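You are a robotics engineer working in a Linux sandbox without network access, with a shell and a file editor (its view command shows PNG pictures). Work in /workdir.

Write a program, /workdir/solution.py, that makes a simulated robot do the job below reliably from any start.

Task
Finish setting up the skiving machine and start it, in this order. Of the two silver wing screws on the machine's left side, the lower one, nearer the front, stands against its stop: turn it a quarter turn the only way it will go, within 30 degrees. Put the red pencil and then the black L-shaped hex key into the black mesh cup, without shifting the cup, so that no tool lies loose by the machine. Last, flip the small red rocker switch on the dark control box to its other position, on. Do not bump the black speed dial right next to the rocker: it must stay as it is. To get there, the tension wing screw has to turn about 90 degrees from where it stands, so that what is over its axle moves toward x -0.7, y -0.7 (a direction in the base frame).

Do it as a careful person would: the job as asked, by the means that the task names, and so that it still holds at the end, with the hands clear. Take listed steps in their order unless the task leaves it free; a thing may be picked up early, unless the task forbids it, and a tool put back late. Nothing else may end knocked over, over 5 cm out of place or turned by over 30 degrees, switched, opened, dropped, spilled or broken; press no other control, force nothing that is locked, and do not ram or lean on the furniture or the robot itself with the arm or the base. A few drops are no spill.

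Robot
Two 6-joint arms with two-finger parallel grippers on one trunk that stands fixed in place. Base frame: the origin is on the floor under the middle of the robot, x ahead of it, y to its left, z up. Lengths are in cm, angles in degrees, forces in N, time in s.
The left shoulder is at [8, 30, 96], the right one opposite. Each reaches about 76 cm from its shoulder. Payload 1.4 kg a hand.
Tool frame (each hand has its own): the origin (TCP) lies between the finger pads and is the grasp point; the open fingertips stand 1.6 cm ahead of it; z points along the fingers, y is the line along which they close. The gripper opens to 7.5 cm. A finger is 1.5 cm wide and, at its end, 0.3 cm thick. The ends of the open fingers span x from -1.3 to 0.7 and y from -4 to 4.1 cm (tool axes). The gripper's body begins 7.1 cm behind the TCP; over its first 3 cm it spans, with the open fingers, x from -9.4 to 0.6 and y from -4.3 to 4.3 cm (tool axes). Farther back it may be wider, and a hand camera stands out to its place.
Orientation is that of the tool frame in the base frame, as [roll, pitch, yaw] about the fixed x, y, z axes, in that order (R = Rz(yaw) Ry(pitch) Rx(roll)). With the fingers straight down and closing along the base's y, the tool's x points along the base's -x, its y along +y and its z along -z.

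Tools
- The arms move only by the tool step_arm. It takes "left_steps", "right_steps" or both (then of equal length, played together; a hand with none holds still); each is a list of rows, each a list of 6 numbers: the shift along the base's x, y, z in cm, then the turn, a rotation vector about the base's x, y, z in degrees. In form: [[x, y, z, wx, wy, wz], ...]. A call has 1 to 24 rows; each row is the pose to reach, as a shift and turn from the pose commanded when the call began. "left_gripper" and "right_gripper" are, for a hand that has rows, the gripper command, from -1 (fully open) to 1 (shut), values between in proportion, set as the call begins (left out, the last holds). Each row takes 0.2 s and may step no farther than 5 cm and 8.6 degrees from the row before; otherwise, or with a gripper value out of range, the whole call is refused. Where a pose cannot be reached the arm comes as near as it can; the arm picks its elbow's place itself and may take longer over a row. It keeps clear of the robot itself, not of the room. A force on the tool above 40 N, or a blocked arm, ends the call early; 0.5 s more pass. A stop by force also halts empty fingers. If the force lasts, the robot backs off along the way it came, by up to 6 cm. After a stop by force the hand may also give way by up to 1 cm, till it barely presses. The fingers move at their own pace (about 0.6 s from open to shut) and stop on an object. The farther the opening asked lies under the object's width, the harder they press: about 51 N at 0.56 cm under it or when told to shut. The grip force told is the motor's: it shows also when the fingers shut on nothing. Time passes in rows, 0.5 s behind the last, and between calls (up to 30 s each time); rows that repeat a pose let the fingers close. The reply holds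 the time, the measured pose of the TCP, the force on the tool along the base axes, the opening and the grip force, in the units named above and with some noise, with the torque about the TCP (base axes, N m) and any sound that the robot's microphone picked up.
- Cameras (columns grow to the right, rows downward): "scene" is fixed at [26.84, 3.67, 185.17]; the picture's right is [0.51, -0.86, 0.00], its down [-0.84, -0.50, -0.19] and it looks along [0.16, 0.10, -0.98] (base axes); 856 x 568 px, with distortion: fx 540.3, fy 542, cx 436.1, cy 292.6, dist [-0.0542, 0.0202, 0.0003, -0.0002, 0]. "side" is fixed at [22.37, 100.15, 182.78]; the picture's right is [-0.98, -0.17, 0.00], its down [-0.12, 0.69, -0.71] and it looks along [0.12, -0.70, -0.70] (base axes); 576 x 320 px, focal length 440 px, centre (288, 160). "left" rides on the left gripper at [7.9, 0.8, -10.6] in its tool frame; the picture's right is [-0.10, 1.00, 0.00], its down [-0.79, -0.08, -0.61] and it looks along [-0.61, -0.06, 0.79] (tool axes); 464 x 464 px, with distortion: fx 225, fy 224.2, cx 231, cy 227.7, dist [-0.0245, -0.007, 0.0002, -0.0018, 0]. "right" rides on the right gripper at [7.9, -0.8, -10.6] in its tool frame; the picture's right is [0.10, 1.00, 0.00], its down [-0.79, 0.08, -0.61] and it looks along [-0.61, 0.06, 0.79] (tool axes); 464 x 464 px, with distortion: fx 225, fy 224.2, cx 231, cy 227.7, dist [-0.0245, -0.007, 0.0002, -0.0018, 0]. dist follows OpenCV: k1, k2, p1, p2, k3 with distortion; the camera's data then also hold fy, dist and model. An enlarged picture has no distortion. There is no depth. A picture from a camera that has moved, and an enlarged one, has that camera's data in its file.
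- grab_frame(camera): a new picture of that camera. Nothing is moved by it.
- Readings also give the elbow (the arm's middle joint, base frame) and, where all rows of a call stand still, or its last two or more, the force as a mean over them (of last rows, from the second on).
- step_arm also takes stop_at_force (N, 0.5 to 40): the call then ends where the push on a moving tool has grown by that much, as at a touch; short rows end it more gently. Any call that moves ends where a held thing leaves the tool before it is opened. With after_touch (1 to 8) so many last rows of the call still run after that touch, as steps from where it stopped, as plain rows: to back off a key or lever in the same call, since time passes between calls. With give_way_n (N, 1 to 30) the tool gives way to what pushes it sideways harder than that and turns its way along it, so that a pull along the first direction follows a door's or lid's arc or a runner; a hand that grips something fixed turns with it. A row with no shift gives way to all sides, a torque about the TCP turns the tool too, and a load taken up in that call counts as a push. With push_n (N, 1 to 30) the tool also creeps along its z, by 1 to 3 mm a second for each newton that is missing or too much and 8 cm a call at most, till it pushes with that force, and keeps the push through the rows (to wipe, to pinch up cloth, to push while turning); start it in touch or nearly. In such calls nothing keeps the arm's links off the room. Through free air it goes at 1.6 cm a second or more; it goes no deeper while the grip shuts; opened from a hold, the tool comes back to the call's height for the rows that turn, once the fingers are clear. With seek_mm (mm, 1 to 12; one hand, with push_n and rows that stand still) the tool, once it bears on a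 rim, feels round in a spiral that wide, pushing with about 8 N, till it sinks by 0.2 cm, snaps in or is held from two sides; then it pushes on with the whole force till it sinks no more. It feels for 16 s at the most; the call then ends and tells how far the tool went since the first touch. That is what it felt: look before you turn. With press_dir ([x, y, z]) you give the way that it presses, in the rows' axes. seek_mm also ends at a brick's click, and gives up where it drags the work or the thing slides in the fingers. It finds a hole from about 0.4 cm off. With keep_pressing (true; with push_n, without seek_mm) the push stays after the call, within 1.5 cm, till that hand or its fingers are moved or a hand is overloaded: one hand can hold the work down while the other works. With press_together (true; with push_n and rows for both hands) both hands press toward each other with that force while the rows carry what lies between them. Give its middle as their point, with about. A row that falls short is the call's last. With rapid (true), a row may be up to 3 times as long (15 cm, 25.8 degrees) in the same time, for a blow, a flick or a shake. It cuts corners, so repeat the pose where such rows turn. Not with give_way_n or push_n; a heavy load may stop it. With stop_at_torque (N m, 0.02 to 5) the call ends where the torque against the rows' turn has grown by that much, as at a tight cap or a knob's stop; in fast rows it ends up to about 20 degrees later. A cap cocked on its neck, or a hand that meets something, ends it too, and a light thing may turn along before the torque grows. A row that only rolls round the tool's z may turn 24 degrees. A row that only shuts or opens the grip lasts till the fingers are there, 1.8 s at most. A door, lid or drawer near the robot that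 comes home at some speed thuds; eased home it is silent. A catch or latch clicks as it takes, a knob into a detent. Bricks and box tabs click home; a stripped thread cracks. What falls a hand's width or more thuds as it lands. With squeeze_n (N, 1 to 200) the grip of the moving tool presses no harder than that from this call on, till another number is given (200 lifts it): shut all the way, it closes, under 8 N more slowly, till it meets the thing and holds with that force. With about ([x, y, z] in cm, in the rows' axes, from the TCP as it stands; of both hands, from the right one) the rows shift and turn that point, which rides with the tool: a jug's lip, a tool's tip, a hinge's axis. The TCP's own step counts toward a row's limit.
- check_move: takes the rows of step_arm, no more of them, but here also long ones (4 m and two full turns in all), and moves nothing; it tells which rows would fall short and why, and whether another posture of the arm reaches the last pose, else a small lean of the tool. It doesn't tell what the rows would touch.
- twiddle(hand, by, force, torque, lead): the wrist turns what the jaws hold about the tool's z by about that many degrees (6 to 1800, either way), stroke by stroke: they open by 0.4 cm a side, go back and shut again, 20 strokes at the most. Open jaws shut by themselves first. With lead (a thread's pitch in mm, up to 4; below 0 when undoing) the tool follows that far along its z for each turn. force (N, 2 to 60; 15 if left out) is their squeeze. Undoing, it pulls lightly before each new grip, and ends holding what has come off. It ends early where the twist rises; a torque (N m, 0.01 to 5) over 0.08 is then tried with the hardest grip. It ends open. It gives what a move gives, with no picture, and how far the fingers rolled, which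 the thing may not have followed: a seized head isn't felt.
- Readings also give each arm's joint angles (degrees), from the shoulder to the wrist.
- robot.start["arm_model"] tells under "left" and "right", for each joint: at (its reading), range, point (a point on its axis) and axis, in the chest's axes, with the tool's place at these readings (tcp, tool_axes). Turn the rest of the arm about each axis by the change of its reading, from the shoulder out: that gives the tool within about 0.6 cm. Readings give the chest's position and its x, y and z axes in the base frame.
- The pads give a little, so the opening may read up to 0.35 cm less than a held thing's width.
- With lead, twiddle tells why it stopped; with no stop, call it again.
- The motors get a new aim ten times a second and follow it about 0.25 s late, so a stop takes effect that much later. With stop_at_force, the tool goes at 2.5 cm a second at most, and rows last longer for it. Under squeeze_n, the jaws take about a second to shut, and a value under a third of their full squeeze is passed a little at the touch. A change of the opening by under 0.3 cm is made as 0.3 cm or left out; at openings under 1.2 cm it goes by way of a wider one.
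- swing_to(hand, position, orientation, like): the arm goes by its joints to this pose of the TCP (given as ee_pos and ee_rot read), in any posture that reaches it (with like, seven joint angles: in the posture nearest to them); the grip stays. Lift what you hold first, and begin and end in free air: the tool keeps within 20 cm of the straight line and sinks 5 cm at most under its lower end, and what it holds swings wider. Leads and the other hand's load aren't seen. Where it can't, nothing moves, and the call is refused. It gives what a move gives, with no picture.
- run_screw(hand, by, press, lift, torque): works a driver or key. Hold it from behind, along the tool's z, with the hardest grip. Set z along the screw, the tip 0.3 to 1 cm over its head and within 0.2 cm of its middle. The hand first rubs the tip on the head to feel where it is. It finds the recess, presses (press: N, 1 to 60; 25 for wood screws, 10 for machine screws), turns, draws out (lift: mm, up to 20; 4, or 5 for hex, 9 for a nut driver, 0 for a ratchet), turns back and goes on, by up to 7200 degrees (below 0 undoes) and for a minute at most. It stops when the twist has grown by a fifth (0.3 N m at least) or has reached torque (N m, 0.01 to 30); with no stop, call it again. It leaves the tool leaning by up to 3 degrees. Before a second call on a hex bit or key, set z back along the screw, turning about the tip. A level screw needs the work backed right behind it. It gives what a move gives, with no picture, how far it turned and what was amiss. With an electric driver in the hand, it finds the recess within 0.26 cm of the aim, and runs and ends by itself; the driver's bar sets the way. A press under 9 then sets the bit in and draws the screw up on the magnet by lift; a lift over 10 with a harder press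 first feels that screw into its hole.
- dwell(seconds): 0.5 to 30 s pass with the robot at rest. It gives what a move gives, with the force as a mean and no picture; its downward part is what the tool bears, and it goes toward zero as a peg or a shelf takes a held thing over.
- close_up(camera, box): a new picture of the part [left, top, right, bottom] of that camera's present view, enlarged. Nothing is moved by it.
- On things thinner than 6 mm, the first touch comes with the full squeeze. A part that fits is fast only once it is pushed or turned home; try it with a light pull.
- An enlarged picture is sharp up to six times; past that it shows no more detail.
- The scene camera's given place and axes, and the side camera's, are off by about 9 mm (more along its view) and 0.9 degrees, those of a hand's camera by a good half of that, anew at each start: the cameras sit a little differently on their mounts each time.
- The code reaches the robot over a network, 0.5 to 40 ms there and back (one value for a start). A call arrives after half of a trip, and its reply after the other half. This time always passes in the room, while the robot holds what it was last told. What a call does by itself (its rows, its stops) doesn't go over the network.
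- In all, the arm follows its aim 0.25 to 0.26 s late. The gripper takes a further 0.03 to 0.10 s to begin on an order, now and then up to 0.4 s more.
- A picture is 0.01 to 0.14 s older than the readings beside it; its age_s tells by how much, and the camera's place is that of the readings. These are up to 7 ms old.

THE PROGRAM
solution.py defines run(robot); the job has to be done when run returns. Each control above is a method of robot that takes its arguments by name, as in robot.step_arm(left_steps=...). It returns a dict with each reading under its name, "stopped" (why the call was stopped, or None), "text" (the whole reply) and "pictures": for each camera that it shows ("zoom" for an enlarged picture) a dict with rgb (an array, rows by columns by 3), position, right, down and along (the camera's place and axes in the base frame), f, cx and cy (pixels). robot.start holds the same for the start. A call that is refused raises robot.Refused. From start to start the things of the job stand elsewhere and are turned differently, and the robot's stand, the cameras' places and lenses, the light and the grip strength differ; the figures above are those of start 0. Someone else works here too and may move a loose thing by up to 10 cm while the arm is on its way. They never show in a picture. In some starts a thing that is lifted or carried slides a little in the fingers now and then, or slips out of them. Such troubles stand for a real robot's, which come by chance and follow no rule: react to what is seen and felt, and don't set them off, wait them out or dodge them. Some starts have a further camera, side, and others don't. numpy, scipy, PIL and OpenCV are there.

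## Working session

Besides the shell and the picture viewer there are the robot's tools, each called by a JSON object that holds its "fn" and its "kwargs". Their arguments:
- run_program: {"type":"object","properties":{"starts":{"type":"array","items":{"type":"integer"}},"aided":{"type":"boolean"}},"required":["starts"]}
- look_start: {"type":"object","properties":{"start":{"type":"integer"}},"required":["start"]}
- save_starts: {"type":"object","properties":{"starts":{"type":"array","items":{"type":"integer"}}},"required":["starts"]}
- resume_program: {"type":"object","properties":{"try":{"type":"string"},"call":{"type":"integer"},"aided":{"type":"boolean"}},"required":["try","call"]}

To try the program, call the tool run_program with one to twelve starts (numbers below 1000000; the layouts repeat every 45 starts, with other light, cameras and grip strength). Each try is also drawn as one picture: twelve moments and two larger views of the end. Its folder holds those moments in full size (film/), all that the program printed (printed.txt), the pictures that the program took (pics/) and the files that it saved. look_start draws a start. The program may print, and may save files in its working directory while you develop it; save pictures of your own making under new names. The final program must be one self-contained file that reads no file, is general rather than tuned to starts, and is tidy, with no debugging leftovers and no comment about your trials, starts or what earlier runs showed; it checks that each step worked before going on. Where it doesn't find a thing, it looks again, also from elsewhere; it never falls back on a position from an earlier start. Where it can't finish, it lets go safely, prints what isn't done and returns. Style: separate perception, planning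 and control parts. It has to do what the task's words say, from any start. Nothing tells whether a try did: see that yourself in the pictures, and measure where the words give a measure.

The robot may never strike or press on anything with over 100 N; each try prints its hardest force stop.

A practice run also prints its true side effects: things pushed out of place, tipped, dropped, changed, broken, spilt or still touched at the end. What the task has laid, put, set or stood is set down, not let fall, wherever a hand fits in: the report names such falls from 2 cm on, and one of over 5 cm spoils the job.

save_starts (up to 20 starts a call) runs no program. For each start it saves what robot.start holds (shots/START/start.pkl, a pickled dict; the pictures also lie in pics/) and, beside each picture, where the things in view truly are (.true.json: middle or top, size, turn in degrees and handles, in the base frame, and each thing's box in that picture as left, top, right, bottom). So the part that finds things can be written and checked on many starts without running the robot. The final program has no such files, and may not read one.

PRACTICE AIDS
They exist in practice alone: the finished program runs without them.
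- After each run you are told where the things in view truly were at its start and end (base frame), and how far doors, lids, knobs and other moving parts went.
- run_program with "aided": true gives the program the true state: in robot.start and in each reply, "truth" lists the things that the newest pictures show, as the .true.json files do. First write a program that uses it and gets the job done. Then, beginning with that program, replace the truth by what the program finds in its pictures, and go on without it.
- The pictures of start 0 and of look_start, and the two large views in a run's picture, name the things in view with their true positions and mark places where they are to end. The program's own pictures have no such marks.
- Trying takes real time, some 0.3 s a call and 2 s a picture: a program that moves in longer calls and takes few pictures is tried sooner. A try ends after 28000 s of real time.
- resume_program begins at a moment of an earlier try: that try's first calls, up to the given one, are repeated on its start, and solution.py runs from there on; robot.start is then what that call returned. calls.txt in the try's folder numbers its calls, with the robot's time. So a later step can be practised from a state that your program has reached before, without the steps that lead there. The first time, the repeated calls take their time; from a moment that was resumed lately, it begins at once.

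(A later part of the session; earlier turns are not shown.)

{"fn": "run_program", "kwargs": {"starts": [67,69,71,72,73,74,75,76,77,78,79,80], "aided": true}}

```text
start 67: the program ran to its end; ended at 488 s after 261 calls; force stops 0; side effects: none; picture: runs/041_start67/film.png
truly, at the start (base frame, cm): tension wing screw middle [43.4, 71.0, 83.3], turned to -180.0 degrees (shut -180.0, open 180.0); pencil middle [22.9, 39.3, 78.4], turned -22.0 degrees; pen pot middle [50.4, 26.5, 82.9], turned 153.0 degrees; hex key middle [20.2, 23.4, 78.2], turned 50.0 degrees; skiver switch middle [60.4, 21.8, 83.1], turned to 9.0 degrees (shut 9.0, open -9.0); speed dial middle [63.9, 18.1, 83.4], turned to -45.0 degrees (shut -45.0, open 45.0); brown leather middle [17.2, 64.1, 78.4], turned to -0.0 degrees (shut 0.0, open 80.0); tan leather pocket middle [15.2, 61.9, 78.4], turned -41.0 degrees; brown leather middle [19.5, 67.4, 78.4], turned to -0.0 degrees (shut 0.0, open 80.0); brown leather middle [13.2, 59.6, 78.4], turned to -0.0 degrees (shut 0.0, open 80.0); chestnut trial strip middle [23.7, 55.5, 78.1], turned -49.0 degrees; chestnut leather pocket middle [21.9, 69.3, 78.4], turned -52.0 degrees; brown leather middle [24.3, 71.1, 78.4], turned to -0.0 degrees (shut 0.0, open 80.0); roller tilt knob middle [34.4, 58.8, 82.9], turned to 0.0 degrees (shut -180.0, open 180.0); roller height knob middle [34.6, 59.0, 80.1], turned to 0.0 degrees (shut -180.0, open 180.0); brown leather middle [27.5, 73.5, 78.4], turned to 0.0 degrees (shut 0.0, open 80.0)
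truly, at the end (base frame, cm): tension wing screw middle [43.4, 71.0, 83.3], turned to -94.2 degrees (shut -180.0, open 180.0); pencil middle [51.6, 28.0, 85.6], turned 80.0 degrees; pen pot middle [50.4, 26.6, 82.9], turned 153.0 degrees; hex key middle [50.1, 27.8, 83.0], turned 177.0 degrees; skiver switch middle [60.5, 21.9, 83.1], turned to -9.0 degrees (shut 9.0, open -9.0); speed dial middle [63.9, 18.1, 83.4], turned to -45.0 degrees (shut -45.0, open 45.0); foot lift lever middle [43.6, 58.7, 103.7], turned to -0.0 degrees (shut 0.0, open 60.0); thickness dial middle [51.6, 61.2, 108.0], turned to 0.0 degrees (shut -60.0, open 120.0); presser foot middle [48.3, 59.3, 95.3], slid to 0.06 (shut 0.0, open 0.8); brown leather middle [39.5, 56.5, 87.9], turned to 0.6 degrees (shut 0.0, open 80.0); tan leather pocket middle [41.5, 58.5, 89.2], turned -45.0 degrees; brown leather middle [43.4, 60.4, 90.4], turned to -0.5 degrees (shut 0.0, open 80.0); emery roller middle [46.9, 58.9, 88.7], turned to 1243.7 degrees (shut 0.0, open 360.0); small knurled knob middle [40.0, 54.7, 83.9], turned to 0.0 degrees (shut -180.0, open 180.0); edge guide middle [50.3, 65.2, 91.8], slid to 0.0 (shut 0.0, open 0.5); wide knurled knob middle [46.6, 46.9, 81.3], turned to 0.0 degrees (shut -180.0, open 180.0)
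truly, parts that move: tension wing screw turns from -180 (shut) to 180 (open) degrees: -180 at the start, -180 to -94.2 on the way, -94.2 at the end; skiver switch turns from 9 (shut) to -9 (open) degrees: 9 at the start, -9 to 9 on the way, -9 at the end; speed dial turns from -45 (shut) to 45 (open) degrees: -45 at the start, -45 to -45 on the way, -45 at the end; brown leather turns from 0 (shut) to 80 (open) degrees: -0 at the start, -0 to -0 on the way, -0 at the end; brown leather turns from 0 (shut) to 80 (open) degrees: -0 at the start, -0 to -0 on the way, -0 at the end; brown leather turns from 0 (shut) to 80 (open) degrees: -0 at the start, -0 to -0 on the way, -0 at the end; brown leather turns from 0 (shut) to 80 (open) degrees: -0 at the start, -0 to -0 on the way, -0 at the end; roller tilt knob turns from -180 (shut) to 180 (open) degrees: 0 at the start, 0 to 0 on the way, 0 at the end
All done.

start 69: the program ran to its end; ended at 433 s after 238 calls; force stops 0; side effects: none; picture: runs/041_start69/film.png
truly, at the start (base frame, cm): tension wing screw middle [75.9, 14.5, 83.3], turned to -180.0 degrees (shut -180.0, open 180.0); pencil middle [45.5, -7.6, 78.4], turned -97.0 degrees; pen pot middle [43.0, -26.8, 82.9], turned -110.0 degrees; hex key middle [30.1, -11.9, 78.2], turned -169.0 degrees; skiver switch middle [53.2, -32.3, 83.1], turned to 9.0 degrees (shut 9.0, open -9.0); speed dial middle [53.0, -37.4, 83.4], turned to -45.0 degrees (shut -45.0, open 45.0); brown leather middle [46.4, 27.8, 78.4], turned to -0.0 degrees (shut 0.0, open 80.0); tan leather pocket middle [49.5, 28.0, 78.4], turned -86.0 degrees; brown leather middle [52.5, 28.2, 78.4], turned to -0.0 degrees (shut 0.0, open 80.0); brown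 leather middle [56.5, 28.9, 78.4], turned to -0.0 degrees (shut 0.0, open 80.0); chestnut trial strip middle [51.0, 17.5, 78.1], turned -94.0 degrees; chestnut leather pocket middle [59.5, 28.5, 78.4], turned -97.0 degrees; brown leather middle [62.5, 28.1, 78.4], turned to -0.0 degrees (shut 0.0, open 80.0); chestnut leather offcut middle [55.0, -23.5, 78.1], turned -140.0 degrees; roller tilt knob middle [60.9, 12.3, 82.9], turned to 0.0 degrees (shut -180.0, open 180.0); brown leather middle [66.5, 27.5, 78.4], turned to 0.0 degrees (shut 0.0, open 80.0)
truly, at the end (base frame, cm): tension wing screw middle [75.9, 14.5, 83.3], turned to -83.2 degrees (shut -180.0, open 180.0); pencil middle [42.5, -25.2, 85.5], turned -98.0 degrees; pen pot middle [43.0, -26.7, 82.9], turned -110.0 degrees; hex key middle [43.8, -25.6, 83.2], turned -138.0 degrees; skiver switch middle [53.2, -32.3, 83.1], turned to -9.0 degrees (shut 9.0, open -9.0); speed dial middle [53.0, -37.4, 83.4], turned to -45.0 degrees (shut -45.0, open 45.0); brown leather middle [46.4, 27.8, 78.4], turned to 0.0 degrees (shut 0.0, open 80.0)
truly, parts that move: tension wing screw turns from -180 (shut) to 180 (open) degrees: -180 at the start, -180 to -83.2 on the way, -83.2 at the end; skiver switch turns from 9 (shut) to -9 (open) degrees: 9 at the start, -9 to 9 on the way, -9 at the end; speed dial turns from -45 (shut) to 45 (open) degrees: -45 at the start, -45 to -45 on the way, -45 at the end; brown leather turns from 0 (shut) to 80 (open) degrees: -0 at the start, -0 to -0 on the way, 0 at the end; brown leather turns from 0 (shut) to 80 (open) degrees: -0 at the start, -0 to -0 on the way, 0 at the end; brown leather turns from 0 (shut) to 80 (open) degrees: -0 at the start, -0 to -0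 on the way, -0 at the end; brown leather turns from 0 (shut) to 80 (open) degrees: -0 at the start, -0 to -0 on the way, 0 at the end; roller tilt knob turns from -180 (shut) to 180 (open) degrees: 0 at the start, 0 to 0 on the way, 0 at the end
All done.

start 71: the program ran to its end; ended at 497 s after 256 calls; force stops 0; side effects: none; picture: runs/041_start71/film.png
truly, at the start (base frame, cm): tension wing screw middle [75.9, 14.5, 83.3], turned to -180.0 degrees (shut -180.0, open 180.0); pencil middle [29.4, 11.9, 78.4], turned -128.0 degrees; pen pot middle [37.5, -8.7, 82.9], turned 93.0 degrees; hex key middle [24.6, -14.7, 78.2], turned -166.0 degrees; skiver switch middle [53.2, -32.3, 83.1], turned to 9.0 degrees (shut 9.0, open -9.0); speed dial middle [53.0, -37.4, 83.4], turned to -45.0 degrees (shut -45.0, open 45.0); brown leather middle [46.4, 27.8, 78.4], turned to -0.0 degrees (shut 0.0, open 80.0); tan leather pocket middle [49.5, 28.0, 78.4], turned -86.0 degrees; brown leather middle [52.5, 28.2, 78.4], turned to -0.0 degrees (shut 0.0, open 80.0); brown leather middle [56.5, 28.9, 78.4], turned to -0.0 degrees (shut 0.0, open 80.0); chestnut trial strip middle [51.0, 17.5, 78.1], turned -94.0 degrees; chestnut leather pocket middle [59.5, 28.5, 78.4], turned -97.0 degrees; chestnut leather offcut middle [55.0, -16.9, 78.1], turned -140.0 degrees; brown leather middle [62.5, 28.1, 78.4], turned to -0.0 degrees (shut 0.0, open 80.0); tan leather offcut middle [53.5, 11.1, 78.1], turned -60.0 degrees; roller tilt knob middle [60.9, 12.3, 82.9], turned to 0.0 degrees (shut -180.0, open 180.0)
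truly, at the end (base frame, cm): tension wing screw middle [75.9, 14.5, 83.3], turned to -96.1 degrees (shut -180.0, open 180.0); pencil middle [37.6, -7.1, 85.5], turned -86.0 degrees; pen pot middle [37.5, -8.6, 82.9], turned 93.0 degrees; hex key middle [37.3, -8.5, 82.1], turned -149.0 degrees; skiver switch middle [53.2, -32.3, 83.1], turned to -9.0 degrees (shut 9.0, open -9.0); speed dial middle [53.0, -37.4, 83.4], turned to -45.0 degrees (shut -45.0, open 45.0); brown leather middle [46.4, 27.8, 78.4], turned to -0.0 degrees (shut 0.0, open 80.0)
truly, parts that move: tension wing screw turns from -180 (shut) to 180 (open) degrees: -180 at the start, -180 to -96.1 on the way, -96.1 at the end; skiver switch turns from 9 (shut) to -9 (open) degrees: 9 at the start, -9 to 9 on the way, -9 at the end; speed dial turns from -45 (shut) to 45 (open) degrees: -45 at the start, -45 to -45 on the way, -45 at the end; brown leather turns from 0 (shut) to 80 (open) degrees: -0 at the start, -0 to -0 on the way, -0 at the end; brown leather turns from 0 (shut) to 80 (open) degrees: -0 at the start, -0 to -0 on the way, -0 at the end; brown leather turns from 0 (shut) to 80 (open) degrees: -0 at the start, -0 to -0 on the way, -0 at the end; brown leather turns from 0 (shut) to 80 (open) degrees: -0 at the start, -0 to -0 on the way, -0 at the end; roller tilt knob turns from -180 (shut) to 180 (open) degrees: 0 at the start, 0 to 0 on the way, 0 at the end
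All done.

start 72: the program ran to its end; ended at 449 s after 234 calls; force stops 0; side effects: none; picture: runs/041_start72/film.png
truly, at the start (base frame, cm): tension wing screw middle [75.9, 14.5, 83.3], turned to -180.0 degrees (shut -180.0, open 180.0); pencil middle [37.1, 3.9, 78.4], turned 15.0 degrees; pen pot middle [42.4, -8.2, 82.9], turned 117.0 degrees; hex key middle [26.9, -5.7, 78.2], turned 74.0 degrees; skiver switch middle [53.2, -32.3, 83.1], turned to 9.0 degrees (shut 9.0, open -9.0); speed dial middle [53.0, -37.4, 83.4], turned to -45.0 degrees (shut -45.0, open 45.0); brown leather middle [46.4, 27.8, 78.4], turned to -0.0 degrees (shut 0.0, open 80.0); tan leather pocket middle [49.5, 28.0, 78.4], turned -86.0 degrees; brown leather middle [52.5, 28.2, 78.4], turned to -0.0 degrees (shut 0.0, open 80.0); brown leather middle [56.5, 28.9, 78.4], turned to -0.0 degrees (shut 0.0, open 80.0); chestnut trial strip middle [51.0, 17.5, 78.1], turned -94.0 degrees; chestnut leather pocket middle [59.5, 28.5, 78.4], turned -97.0 degrees; chestnut leather offcut middle [59.7, -20.0, 78.1], turned -140.0 degrees; brown leather middle [62.5, 28.1, 78.4], turned to -0.0 degrees (shut 0.0, open 80.0); roller tilt knob middle [60.9, 12.3, 82.9], turned to 0.0 degrees (shut -180.0, open 180.0); brown leather middle [66.5, 27.5, 78.4], turned to 0.0 degrees (shut 0.0, open 80.0)
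truly, at the end (base frame, cm): tension wing screw middle [75.9, 14.5, 83.3], turned to -80.5 degrees (shut -180.0, open 180.0); pencil middle [41.2, -6.9, 85.5], turned -20.0 degrees; pen pot middle [42.4, -8.2, 82.9], turned 117.0 degrees; hex key middle [41.0, -8.3, 83.0], turned -82.0 degrees; skiver switch middle [53.2, -32.3, 83.1], turned to -9.0 degrees (shut 9.0, open -9.0); speed dial middle [53.0, -37.4, 83.4], turned to -45.0 degrees (shut -45.0, open 45.0)
truly, parts that move: tension wing screw turns from -180 (shut) to 180 (open) degrees: -180 at the start, -180 to -80.5 on the way, -80.5 at the end; skiver switch turns from 9 (shut) to -9 (open) degrees: 9 at the start, -9 to 9 on the way, -9 at the end; speed dial turns from -45 (shut) to 45 (open) degrees: -45 at the start, -45 to -45 on the way, -45 at the end; brown leather turns from 0 (shut) to 80 (open) degrees: -0 at the start, -0 to -0 on the way, -0 at the end; brown leather turns from 0 (shut) to 80 (open) degrees: -0 at the start, -0 to -0 on the way, -0 at the end; brown leather turns from 0 (shut) to 80 (open) degrees: -0 at the start, -0 to -0 on the way, -0 at the end; brown leather turns from 0 (shut) to 80 (open) degrees: -0 at the start, -0 to -0 on the way, -0 at the end; roller tilt knob turns from -180 (shut) to 180 (open) degrees: 0 at the start, 0 to 0 on the way, 0 at the end
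All done.

start 73: the program ran to its end; ended at 472 s after 249 calls; force stops 0; side effects: none; picture: runs/041_start73/film.png
truly, at the start (base frame, cm): tension wing screw middle [75.9, 14.5, 83.3], turned to -180.0 degrees (shut -180.0, open 180.0); pencil middle [48.1, 3.8, 78.4], turned -107.0 degrees; pen pot middle [48.1, -24.0, 82.9], turned 16.0 degrees; hex key middle [32.3, -7.6, 78.2], turned 92.0 degrees; skiver switch middle [53.2, -32.3, 83.1], turned to 9.0 degrees (shut 9.0, open -9.0); speed dial middle [53.0, -37.4, 83.4], turned to -45.0 degrees (shut -45.0, open 45.0); brown leather middle [46.4, 27.8, 78.4], turned to -0.0 degrees (shut 0.0, open 80.0); tan leather pocket middle [49.5, 28.0, 78.4], turned -86.0 degrees; brown leather middle [52.5, 28.2, 78.4], turned to -0.0 degrees (shut 0.0, open 80.0); brown leather middle [56.5, 28.9, 78.4], turned to -0.0 degrees (shut 0.0, open 80.0); chestnut trial strip middle [51.0, 17.5, 78.1], turned -94.0 degrees; chestnut leather pocket middle [59.5, 28.5, 78.4], turned -97.0 degrees; chestnut leather offcut middle [59.7, -20.0, 78.1], turned -140.0 degrees; brown leather middle [62.5, 28.1, 78.4], turned to -0.0 degrees (shut 0.0, open 80.0); roller tilt knob middle [60.9, 12.3, 82.9], turned to 0.0 degrees (shut -180.0, open 180.0); brown leather middle [66.5, 27.5, 78.4], turned to 0.0 degrees (shut 0.0, open 80.0)
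truly, at the end (base frame, cm): tension wing screw middle [75.9, 14.5, 83.3], turned to -98.2 degrees (shut -180.0, open 180.0); pencil middle [49.2, -22.5, 85.6], turned -91.0 degrees; pen pot middle [48.1, -24.0, 82.9], turned 16.0 degrees; hex key middle [48.1, -23.1, 82.7], turned -155.0 degrees; skiver switch middle [53.2, -32.3, 83.1], turned to -9.0 degrees (shut 9.0, open -9.0); speed dial middle [53.0, -37.4, 83.4], turned to -45.0 degrees (shut -45.0, open 45.0); burnishing wheel middle [63.0, -50.8, 87.5], turned to 0.0 degrees (shut 0.0, open 360.0)
truly, parts that move: tension wing screw turns from -180 (shut) to 180 (open) degrees: -180 at the start, -180 to -98.2 on the way, -98.2 at the end; skiver switch turns from 9 (shut) to -9 (open) degrees: 9 at the start, -9 to 9 on the way, -9 at the end; speed dial turns from -45 (shut) to 45 (open) degrees: -45 at the start, -45 to -45 on the way, -45 at the end; brown leather turns from 0 (shut) to 80 (open) degrees: -0 at the start, -0 to -0 on the way, -0 at the end; brown leather turns from 0 (shut) to 80 (open) degrees: -0 at the start, -0 to -0 on the way, -0 at the end; brown leather turns from 0 (shut) to 80 (open) degrees: -0 at the start, -0 to -0 on the way, -0 at the end; brown leather turns from 0 (shut) to 80 (open) degrees: -0 at the start, -0 to -0 on the way, -0 at the end; roller tilt knob turns from -180 (shut) to 180 (open) degrees: 0 at the start, 0 to 0 on the way, 0 at the end
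All done.

start 74: the program ran to its end; ended at 438 s after 233 calls; force stops 0; side effects: none; picture: runs/041_start74/film.png
truly, at the start (base frame, cm): tension wing screw middle [75.9, 14.5, 83.3], turned to -180.0 degrees (shut -180.0, open 180.0); pencil middle [45.5, 2.0, 78.4], turned -140.0 degrees; pen pot middle [32.9, -22.1, 82.9], turned -100.0 degrees; hex key middle [33.2, -2.5, 78.2], turned 112.0 degrees; skiver switch middle [53.2, -32.3, 83.1], turned to 9.0 degrees (shut 9.0, open -9.0); speed dial middle [53.0, -37.4, 83.4], turned to -45.0 degrees (shut -45.0, open 45.0); brown leather middle [46.4, 27.8, 78.4], turned to -0.0 degrees (shut 0.0, open 80.0); tan leather pocket middle [49.5, 28.0, 78.4], turned -86.0 degrees; brown leather middle [52.5, 28.2, 78.4], turned to -0.0 degrees (shut 0.0, open 80.0); brown leather middle [56.5, 28.9, 78.4], turned to -0.0 degrees (shut 0.0, open 80.0); chestnut trial strip middle [51.0, 17.5, 78.1], turned -94.0 degrees; chestnut leather pocket middle [59.5, 28.5, 78.4], turned -97.0 degrees; chestnut leather offcut middle [58.0, -20.0, 78.1], turned -140.0 degrees; brown leather middle [62.5, 28.1, 78.4], turned to -0.0 degrees (shut 0.0, open 80.0); roller tilt knob middle [60.9, 12.3, 82.9], turned to 0.0 degrees (shut -180.0, open 180.0); brown leather middle [66.5, 27.5, 78.4], turned to 0.0 degrees (shut 0.0, open 80.0)
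truly, at the end (base frame, cm): tension wing screw middle [75.9, 14.5, 83.3], turned to -80.3 degrees (shut -180.0, open 180.0); pencil middle [34.9, -21.1, 85.8], turned 69.0 degrees; pen pot middle [32.9, -22.0, 82.9], turned -100.0 degrees; hex key middle [32.5, -22.2, 82.7], turned 170.0 degrees; skiver switch middle [53.2, -32.3, 83.1], turned to -9.0 degrees (shut 9.0, open -9.0); speed dial middle [53.0, -37.4, 83.4], turned to -45.0 degrees (shut -45.0, open 45.0); brown leather middle [46.5, 27.8, 78.4], turned to -0.0 degrees (shut 0.0, open 80.0); burnishing wheel middle [63.0, -50.8, 87.5], turned to 0.0 degrees (shut 0.0, open 360.0)
truly, parts that move: tension wing screw turns from -180 (shut) to 180 (open) degrees: -180 at the start, -180 to -80.3 on the way, -80.3 at the end; skiver switch turns from 9 (shut) to -9 (open) degrees: 9 at the start, -9 to 9 on the way, -9 at the end; speed dial turns from -45 (shut) to 45 (open) degrees: -45 at the start, -45 to -45 on the way, -45 at the end; brown leather turns from 0 (shut) to 80 (open) degrees: -0 at the start, -0 to -0 on the way, -0 at the end; brown leather turns from 0 (shut) to 80 (open) degrees: -0 at the start, -0 to -0 on the way, -0 at the end; brown leather turns from 0 (shut) to 80 (open) degrees: -0 at the start, -0 to -0 on the way, -0 at the end; brown leather turns from 0 (shut) to 80 (open) degrees: -0 at the start, -0 to -0 on the way, -0 at the end; roller tilt knob turns from -180 (shut) to 180 (open) degrees: 0 at the start, 0 to 0 on the way, 0 at the end
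All done.

start 75: the program ran to its end; ended at 758 s after 403 calls; force stops 0; side effects: none; picture: runs/041_start75/film.png
truly, at the start (base frame, cm): tension wing screw middle [50.5, 63.9, 83.3], turned to -180.0 degrees (shut -180.0, open 180.0); pencil middle [36.7, 26.9, 78.4], turned 52.0 degrees; pen pot middle [52.5, 15.2, 82.9], turned 136.0 degrees; hex key middle [33.6, 10.1, 78.2], turned -51.0 degrees; skiver switch middle [67.5, 14.8, 83.1], turned to 9.0 degrees (shut 9.0, open -9.0); speed dial middle [71.0, 11.0, 83.4], turned to -45.0 degrees (shut -45.0, open 45.0); brown leather middle [24.2, 57.0, 78.4], turned to -0.0 degrees (shut 0.0, open 80.0); brown leather middle [26.6, 60.3, 78.4], turned to -0.0 degrees (shut 0.0, open 80.0); tan leather pocket middle [22.3, 54.8, 78.4], turned -41.0 degrees; chestnut leather pocket middle [29.0, 62.2, 78.4], turned -52.0 degrees; brown leather middle [20.3, 52.5, 78.4], turned to -0.0 degrees (shut 0.0, open 80.0); brown leather middle [31.3, 64.1, 78.4], turned to -0.0 degrees (shut 0.0, open 80.0); tan back panel middle [20.0, 75.9, 78.4], turned -43.0 degrees; brown leather middle [34.6, 66.5, 78.4], turned to 0.0 degrees (shut 0.0, open 80.0); gridded work mat middle [14.8, 76.4, 78.1], turned -45.0 degrees; chestnut trial strip middle [30.8, 48.4, 78.1], turned -49.0 degrees
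truly, at the end (base frame, cm): tension wing screw middle [50.5, 63.9, 83.3], turned to -92.8 degrees (shut -180.0, open 180.0); pencil middle [51.3, 16.6, 85.6], turned 113.0 degrees; pen pot middle [52.5, 15.3, 82.9], turned 137.0 degrees; hex key middle [52.6, 15.4, 82.2], turned -7.0 degrees; skiver switch middle [67.6, 14.8, 83.1], turned to -9.0 degrees (shut 9.0, open -9.0); speed dial middle [71.0, 11.0, 83.4], turned to -45.0 degrees (shut -45.0, open 45.0); foot lift lever middle [50.6, 51.6, 103.7], turned to -0.0 degrees (shut 0.0, open 60.0); thickness dial middle [58.7, 54.2, 108.0], turned to 0.0 degrees (shut -60.0, open 120.0); presser foot middle [55.4, 52.2, 95.3], slid to 0.06 (shut 0.0, open 0.8); brown leather middle [46.6, 49.5, 87.9], turned to 0.6 degrees (shut 0.0, open 80.0); tan leather pocket middle [48.5, 51.4, 89.2], turned -45.0 degrees; brown leather middle [50.5, 53.4, 90.4], turned to -0.5 degrees (shut 0.0, open 80.0); small knurled knob middle [47.1, 47.7, 83.9], turned to 0.0 degrees (shut -180.0, open 180.0); roller tilt knob middle [41.4, 51.7, 82.9], turned to 0.0 degrees (shut -180.0, open 180.0); emery roller middle [54.0, 51.8, 88.7], turned to 1470.3 degrees (shut 0.0, open 360.0); edge guide middle [57.4, 58.1, 91.8], slid to 0.0 (shut 0.0, open 0.5)
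truly, parts that move: tension wing screw turns from -180 (shut) to 180 (open) degrees: -180 at the start, -180 to -92.8 on the way, -92.8 at the end; skiver switch turns from 9 (shut) to -9 (open) degrees: 9 at the start, -9 to 9 on the way, -9 at the end; speed dial turns from -45 (shut) to 45 (open) degrees: -45 at the start, -45 to -45 on the way, -45 at the end; brown leather turns from 0 (shut) to 80 (open) degrees: -0 at the start, -0 to -0 on the way, -0 at the end; brown leather turns from 0 (shut) to 80 (open) degrees: -0 at the start, -0 to -0 on the way, -0 at the end; brown leather turns from 0 (shut) to 80 (open) degrees: -0 at the start, -0 to -0 on the way, -0 at the end; brown leather turns from 0 (shut) to 80 (open) degrees: -0 at the start, -0 to -0 on the way, 0 at the end; brown leather turns from 0 (shut) to 80 (open) degrees: 0 at the start, 0 to 0 on the way, -0 at the end
All done.

start 76: the program ran to its end; ended at 347 s after 206 calls; force stops 0; side effects: none; picture: runs/041_start76/film.png
truly, at the start (base frame, cm): tension wing screw middle [50.5, 63.9, 83.3], turned to -180.0 degrees (shut -180.0, open 180.0); pencil middle [21.8, 30.0, 78.4], turned 141.0 degrees; pen pot middle [53.8, 11.7, 82.9], turned 33.0 degrees; hex key middle [20.9, 19.2, 78.2], turned 112.0 degrees; skiver switch middle [67.5, 14.8, 83.1], turned to 9.0 degrees (shut 9.0, open -9.0); speed dial middle [71.0, 11.0, 83.4], turned to -45.0 degrees (shut -45.0, open 45.0); brown leather middle [24.2, 57.0, 78.4], turned to -0.0 degrees (shut 0.0, open 80.0); brown leather middle [26.6, 60.3, 78.4], turned to -0.0 degrees (shut 0.0, open 80.0); tan leather pocket middle [22.3, 54.8, 78.4], turned -41.0 degrees; chestnut leather pocket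 middle [29.0, 62.2, 78.4], turned -52.0 degrees; brown leather middle [20.3, 52.5, 78.4], turned to -0.0 degrees (shut 0.0, open 80.0); brown leather middle [31.3, 64.1, 78.4], turned to -0.0 degrees (shut 0.0, open 80.0); tan back panel middle [20.0, 75.9, 78.4], turned -43.0 degrees; gridded work mat middle [14.8, 76.4, 78.1], turned -45.0 degrees; brown leather middle [34.6, 66.5, 78.4], turned to 0.0 degrees (shut 0.0, open 80.0); skived tan pocket middle [36.4, 68.9, 78.4], turned 144.0 degrees
truly, at the end (base frame, cm): tension wing screw middle [50.5, 63.9, 83.3], turned to -91.9 degrees (shut -180.0, open 180.0); pencil middle [54.3, 10.1, 85.5], turned 84.0 degrees; pen pot middle [53.8, 11.7, 82.9], turned 33.0 degrees; hex key middle [53.9, 12.1, 82.1], turned 150.0 degrees; skiver switch middle [67.6, 14.8, 83.1], turned to -9.0 degrees (shut 9.0, open -9.0); speed dial middle [71.0, 11.0, 83.4], turned to -45.0 degrees (shut -45.0, open 45.0); foot lift lever middle [50.6, 51.6, 103.7], turned to -0.0 degrees (shut 0.0, open 60.0); thickness dial middle [58.7, 54.2, 108.0], turned to 0.0 degrees (shut -60.0, open 120.0); presser foot middle [55.4, 52.2, 95.3], slid to 0.06 (shut 0.0, open 0.8); brown leather middle [46.6, 49.5, 87.9], turned to 0.6 degrees (shut 0.0, open 80.0); tan leather pocket middle [48.5, 51.4, 89.2], turned -45.0 degrees; brown leather middle [50.5, 53.4, 90.4], turned to -0.5 degrees (shut 0.0, open 80.0); small knurled knob middle [47.1, 47.7, 83.9], turned to 0.0 degrees (shut -180.0, open 180.0); emery roller middle [54.0, 51.8, 88.7], turned to 1461.8 degrees (shut 0.0, open 360.0); roller tilt knob middle [41.4, 51.7, 82.9], turned to 0.0 degrees (shut -180.0, open 180.0); edge guide middle [57.4, 58.1, 91.8], slid to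 0.0 (shut 0.0, open 0.5)
truly, parts that move: tension wing screw turns from -180 (shut) to 180 (open) degrees: -180 at the start, -180 to -91.9 on the way, -91.9 at the end; skiver switch turns from 9 (shut) to -9 (open) degrees: 9 at the start, -9 to 9 on the way, -9 at the end; speed dial turns from -45 (shut) to 45 (open) degrees: -45 at the start, -45 to -45 on the way, -45 at the end; brown leather turns from 0 (shut) to 80 (open) degrees: -0 at the start, -0 to -0 on the way, -0 at the end; brown leather turns from 0 (shut) to 80 (open) degrees: -0 at the start, -0 to -0 on the way, -0 at the end; brown leather turns from 0 (shut) to 80 (open) degrees: -0 at the start, -0 to -0 on the way, -0 at the end; brown leather turns from 0 (shut) to 80 (open) degrees: -0 at the start, -0 to -0 on the way, 0 at the end; brown leather turns from 0 (shut) to 80 (open) degrees: 0 at the start, 0 to 0 on the way, -0 at the end
All done.

start 77: the program ran to its end; ended at 852 s after 502 calls; force stops 0; side effects: pen pot tipped; pen pot was pushed out of place; picture: runs/041_start77/film.png
truly, at the start (base frame, cm): tension wing screw middle [57.5, 56.9, 83.3], turned to -180.0 degrees (shut -180.0, open 180.0); pencil middle [25.9, 26.2, 78.4], turned 117.0 degrees; pen pot middle [45.0, 12.6, 82.9], turned -173.0 degrees; hex key middle [26.6, 10.5, 78.2], turned -3.0 degrees; skiver switch middle [74.6, 7.7, 83.1], turned to 9.0 degrees (shut 9.0, open -9.0); speed dial middle [78.1, 4.0, 83.4], turned to -45.0 degrees (shut -45.0, open 45.0); gridded work mat middle [21.9, 69.3, 78.1], turned -45.0 degrees; tan back panel middle [27.1, 68.8, 78.4], turned -43.0 degrees; brown leather middle [33.6, 53.3, 78.4], turned to -0.0 degrees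 (shut 0.0, open 80.0); brown leather middle [31.3, 50.0, 78.4], turned to -0.0 degrees (shut 0.0, open 80.0); chestnut leather pocket middle [36.1, 55.2, 78.4], turned -52.0 degrees; tan leather pocket middle [29.3, 47.7, 78.4], turned -41.0 degrees; brown leather middle [38.4, 57.0, 78.4], turned to -0.0 degrees (shut 0.0, open 80.0); brown leather middle [27.3, 45.4, 78.4], turned to -0.0 degrees (shut 0.0, open 80.0); chestnut lining panel middle [8.5, 70.0, 78.4], turned -50.0 degrees; black leather strap middle [34.3, 74.6, 78.4], turned 43.0 degrees
truly, at the end (base frame, cm): tension wing screw middle [57.5, 56.9, 83.3], turned to -94.8 degrees (shut -180.0, open 180.0); pencil middle [43.3, 27.1, 78.4], turned -96.0 degrees; pen pot middle [40.4, 11.1, 82.0], turned -175.0 degrees; hex key middle [35.5, 15.0, 78.2], turned -125.0 degrees; skiver switch middle [74.6, 7.7, 83.1], turned to 9.0 degrees (shut 9.0, open -9.0); speed dial middle [78.1, 4.0, 83.4], turned to -45.0 degrees (shut -45.0, open 45.0); foot lift lever middle [57.7, 44.5, 103.7], turned to -0.0 degrees (shut 0.0, open 60.0); thickness dial middle [65.8, 47.1, 108.0], turned to 0.0 degrees (shut -60.0, open 120.0); brown leather middle [53.6, 42.4, 87.9], turned to 0.6 degrees (shut 0.0, open 80.0); tan leather pocket middle [55.6, 44.4, 89.2], turned -45.0 degrees; brown leather middle [57.5, 46.3, 90.4], turned to -0.5 degrees (shut 0.0, open 80.0); presser foot middle [62.5, 45.1, 95.3], slid to 0.06 (shut 0.0, open 0.8); roller tilt knob middle [48.5, 44.7, 82.9], turned to 0.0 degrees (shut -180.0, open 180.0); brown leather middle [27.6, 45.5, 78.4], turned to -0.0 degrees (shut 0.0, open 80.0); small knurled knob middle [54.2, 40.6, 83.9], turned to 0.0 degrees (shut -180.0, open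 180.0); chestnut trial strip middle [37.8, 41.4, 78.1], turned -49.0 degrees
truly, parts that move: tension wing screw turns from -180 (shut) to 180 (open) degrees: -180 at the start, -180 to -94.8 on the way, -94.8 at the end; skiver switch turns from 9 (shut) to -9 (open) degrees: 9 at the start, 9 to 9 on the way, 9 at the end; speed dial turns from -45 (shut) to 45 (open) degrees: -45 at the start, -45 to -45 on the way, -45 at the end; brown leather turns from 0 (shut) to 80 (open) degrees: -0 at the start, -0 to -0 on the way, -0 at the end; brown leather turns from 0 (shut) to 80 (open) degrees: -0 at the start, -0 to -0 on the way, -0 at the end; brown leather turns from 0 (shut) to 80 (open) degrees: -0 at the start, -0 to -0 on the way, -0 at the end; brown leather turns from 0 (shut) to 80 (open) degrees: -0 at the start, -0 to -0 on the way, -0 at the end; foot lift lever turns from 0 (shut) to 60 (open) degrees: -0 at the start, -0 to -0 on the way, -0 at the end
Stopped: the cup is nowhere to be seen. Not done: putting the hex key into the cup, switching the machine on.

start 78: the program ran to its end; ended at 577 s after 321 calls; force stops 0; side effects: none; picture: runs/041_start78/film.png
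truly, at the start (base frame, cm): tension wing screw middle [46.9, 60.4, 83.3], turned to -180.0 degrees (shut -180.0, open 180.0); pencil middle [42.1, 27.4, 78.4], turned 121.0 degrees; pen pot middle [59.8, 2.5, 82.9], turned 18.0 degrees; hex key middle [35.6, 11.9, 78.2], turned -80.0 degrees; skiver switch middle [64.0, 11.2, 83.1], turned to 9.0 degrees (shut 9.0, open -9.0); speed dial middle [67.5, 7.5, 83.4], turned to -45.0 degrees (shut -45.0, open 45.0); chestnut leather pocket middle [25.5, 58.7, 78.4], turned -52.0 degrees; brown leather middle [23.0, 56.8, 78.4], turned to -0.0 degrees (shut 0.0, open 80.0); brown leather middle [27.8, 60.5, 78.4], turned to -0.0 degrees (shut 0.0, open 80.0); brown leather middle [20.7, 53.5, 78.4], turned to -0.0 degrees (shut 0.0, open 80.0); brown leather middle [31.1, 62.9, 78.4], turned to 0.0 degrees (shut 0.0, open 80.0); tan leather pocket middle [18.7, 51.3, 78.4], turned -41.0 degrees; skived tan pocket middle [32.9, 65.4, 78.4], turned 144.0 degrees; tan back panel middle [16.5, 72.3, 78.4], turned -43.0 degrees; brown leather middle [16.7, 48.9, 78.4], turned to -0.0 degrees (shut 0.0, open 80.0); brown leather middle [34.6, 67.8, 78.4], turned to 0.0 degrees (shut 0.0, open 80.0)
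truly, at the end (base frame, cm): tension wing screw middle [46.9, 60.4, 83.3], turned to -93.4 degrees (shut -180.0, open 180.0); pencil middle [59.2, 1.0, 85.5], turned 84.0 degrees; pen pot middle [59.8, 2.5, 82.9], turned 18.0 degrees; hex key middle [59.4, 2.7, 82.4], turned -13.0 degrees; skiver switch middle [64.0, 11.3, 83.1], turned to -9.0 degrees (shut 9.0, open -9.0); speed dial middle [67.5, 7.5, 83.4], turned to -45.0 degrees (shut -45.0, open 45.0); foot lift lever middle [47.1, 48.1, 103.7], turned to -0.0 degrees (shut 0.0, open 60.0); thickness dial middle [55.2, 50.6, 108.0], turned to 0.0 degrees (shut -60.0, open 120.0); presser foot middle [51.9, 48.7, 95.3], slid to 0.06 (shut 0.0, open 0.8); tan leather pocket middle [45.0, 47.9, 89.2], turned -45.0 degrees; brown leather middle [43.0, 45.9, 87.9], turned to 0.6 degrees (shut 0.0, open 80.0); brown leather middle [46.9, 49.8, 90.4], turned to -0.5 degrees (shut 0.0, open 80.0); emery roller middle [50.4, 48.3, 88.7], turned to 1288.7 degrees (shut 0.0, open 360.0); small knurled knob middle [43.6, 44.1, 83.9], turned to 0.0 degrees (shut -180.0, open 180.0); edge guide middle [53.9, 54.6, 91.8], slid to 0.0 (shut 0.0, open 0.5); roller tilt knob middle [37.9, 48.2, 82.9], turned to 0.0 degrees (shut -180.0, open 180.0)
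truly, parts that move: tension wing screw turns from -180 (shut) to 180 (open) degrees: -180 at the start, -180 to -93.4 on the way, -93.4 at the end; skiver switch turns from 9 (shut) to -9 (open) degrees: 9 at the start, -9 to 9 on the way, -9 at the end; speed dial turns from -45 (shut) to 45 (open) degrees: -45 at the start, -45 to -45 on the way, -45 at the end; brown leather turns from 0 (shut) to 80 (open) degrees: -0 at the start, -0 to -0 on the way, -0 at the end; brown leather turns from 0 (shut) to 80 (open) degrees: -0 at the start, -0 to -0 on the way, -0 at the end; brown leather turns from 0 (shut) to 80 (open) degrees: -0 at the start, -0 to -0 on the way, -0 at the end; brown leather turns from 0 (shut) to 80 (open) degrees: 0 at the start, 0 to 0 on the way, 0 at the end; brown leather turns from 0 (shut) to 80 (open) degrees: -0 at the start, -0 to -0 on the way, -0 at the end
All done.

start 79: the program ran to its end; ended at 489 s after 254 calls; force stops 0; side effects: none; picture: runs/041_start79/film.png
truly, at the start (base frame, cm): tension wing screw middle [75.9, 14.5, 83.3], turned to -180.0 degrees (shut -180.0, open 180.0); pencil middle [35.3, 5.2, 78.4], turned -25.0 degrees; pen pot middle [31.8, -22.0, 82.9], turned 80.0 degrees; hex key middle [26.4, -5.0, 78.2], turned -85.0 degrees; skiver switch middle [53.2, -32.3, 83.1], turned to 9.0 degrees (shut 9.0, open -9.0); speed dial middle [53.0, -37.4, 83.4], turned to -45.0 degrees (shut -45.0, open 45.0); brown leather middle [46.4, 27.8, 78.4], turned to -0.0 degrees (shut 0.0, open 80.0); tan leather pocket middle [49.5, 28.0, 78.4], turned -86.0 degrees; brown leather middle [52.5, 28.2, 78.4], turned to -0.0 degrees (shut 0.0, open 80.0); brown leather middle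 [56.5, 28.9, 78.4], turned to -0.0 degrees (shut 0.0, open 80.0); chestnut trial strip middle [51.0, 17.5, 78.1], turned -94.0 degrees; chestnut leather pocket middle [59.5, 28.5, 78.4], turned -97.0 degrees; chestnut leather offcut middle [55.0, -16.5, 78.1], turned -140.0 degrees; brown leather middle [62.5, 28.1, 78.4], turned to -0.0 degrees (shut 0.0, open 80.0); tan leather offcut middle [53.5, 11.5, 78.1], turned -60.0 degrees; roller tilt knob middle [60.9, 12.3, 82.9], turned to 0.0 degrees (shut -180.0, open 180.0)
truly, at the end (base frame, cm): tension wing screw middle [75.9, 14.5, 83.3], turned to -85.0 degrees (shut -180.0, open 180.0); pencil middle [31.0, -20.4, 85.5], turned -85.0 degrees; pen pot middle [31.8, -21.9, 82.9], turned 80.0 degrees; hex key middle [31.4, -21.9, 82.2], turned -50.0 degrees; skiver switch middle [53.2, -32.3, 83.1], turned to -9.0 degrees (shut 9.0, open -9.0); speed dial middle [53.0, -37.4, 83.4], turned to -45.0 degrees (shut -45.0, open 45.0); brown leather middle [46.5, 27.8, 78.4], turned to -0.0 degrees (shut 0.0, open 80.0); tan leather pocket middle [49.5, 28.0, 78.4], turned -86.0 degrees
truly, parts that move: tension wing screw turns from -180 (shut) to 180 (open) degrees: -180 at the start, -180 to -85 on the way, -85 at the end; skiver switch turns from 9 (shut) to -9 (open) degrees: 9 at the start, -9 to 9 on the way, -9 at the end; speed dial turns from -45 (shut) to 45 (open) degrees: -45 at the start, -45 to -45 on the way, -45 at the end; brown leather turns from 0 (shut) to 80 (open) degrees: -0 at the start, -0 to -0 on the way, -0 at the end; brown leather turns from 0 (shut) to 80 (open) degrees: -0 at the start, -0 to -0 on the way, -0 at the end; brown leather turns from 0 (shut) to 80 (open) degrees: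 -0 at the start, -0 to -0 on the way, 0 at the end; brown leather turns from 0 (shut) to 80 (open) degrees: -0 at the start, -0 to -0 on the way, 0 at the end; roller tilt knob turns from -180 (shut) to 180 (open) degrees: 0 at the start, 0 to 0 on the way, 0 at the end
All done.

start 80: the program ran to its end; ended at 627 s after 337 calls; force stops 0; side effects: none; picture: runs/041_start80/film.png
truly, at the start (base frame, cm): tension wing screw middle [75.9, 14.5, 83.3], turned to -180.0 degrees (shut -180.0, open 180.0); pencil middle [31.7, 21.8, 78.4], turned -38.0 degrees; pen pot middle [34.7, -17.0, 82.9], turned -148.0 degrees; hex key middle [25.3, -2.5, 78.2], turned -42.0 degrees; skiver switch middle [53.2, -32.3, 83.1], turned to 9.0 degrees (shut 9.0, open -9.0); speed dial middle [53.0, -37.4, 83.4], turned to -45.0 degrees (shut -45.0, open 45.0); brown leather middle [46.4, 27.8, 78.4], turned to -0.0 degrees (shut 0.0, open 80.0); tan leather pocket middle [49.5, 28.0, 78.4], turned -86.0 degrees; brown leather middle [52.5, 28.2, 78.4], turned to -0.0 degrees (shut 0.0, open 80.0); brown leather middle [56.5, 28.9, 78.4], turned to -0.0 degrees (shut 0.0, open 80.0); chestnut trial strip middle [51.0, 17.5, 78.1], turned -94.0 degrees; chestnut leather pocket middle [59.5, 28.5, 78.4], turned -97.0 degrees; chestnut leather offcut middle [55.0, -16.4, 78.1], turned -140.0 degrees; brown leather middle [62.5, 28.1, 78.4], turned to -0.0 degrees (shut 0.0, open 80.0); tan leather offcut middle [53.5, 11.6, 78.1], turned -60.0 degrees; roller tilt knob middle [60.9, 12.3, 82.9], turned to 0.0 degrees (shut -180.0, open 180.0)
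truly, at the end (base frame, cm): tension wing screw middle [75.9, 14.5, 83.3], turned to -91.6 degrees (shut -180.0, open 180.0); pencil middle [33.6, -15.6, 85.6], turned 104.0 degrees; pen pot middle [34.7, -17.0, 82.9], turned -148.0 degrees; hex key middle [34.7, -17.0, 82.1], turned 0.0 degrees; skiver switch middle [53.2, -32.3, 83.1], turned to -9.0 degrees (shut 9.0, open -9.0); speed dial middle [53.0, -37.4, 83.4], turned to -45.0 degrees (shut -45.0, open 45.0); burnishing wheel middle [63.0, -50.8, 87.5], turned to 0.0 degrees (shut 0.0, open 360.0); brown leather middle [46.4, 27.8, 78.4], turned to -0.0 degrees (shut 0.0, open 80.0); tan leather pocket middle [49.5, 28.0, 78.4], turned -86.0 degrees
truly, parts that move: tension wing screw turns from -180 (shut) to 180 (open) degrees: -180 at the start, -180 to -91.6 on the way, -91.6 at the end; skiver switch turns from 9 (shut) to -9 (open) degrees: 9 at the start, -9 to 9 on the way, -9 at the end; speed dial turns from -45 (shut) to 45 (open) degrees: -45 at the start, -45 to -45 on the way, -45 at the end; brown leather turns from 0 (shut) to 80 (open) degrees: -0 at the start, -0 to -0 on the way, -0 at the end; brown leather turns from 0 (shut) to 80 (open) degrees: -0 at the start, -0 to -0 on the way, -0 at the end; brown leather turns from 0 (shut) to 80 (open) degrees: -0 at the start, -0 to -0 on the way, -0 at the end; brown leather turns from 0 (shut) to 80 (open) degrees: -0 at the start, -0 to -0 on the way, -0 at the end; roller tilt knob turns from -180 (shut) to 180 (open) degrees: 0 at the start, 0 to 0 on the way, 0 at the end
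All done.
```

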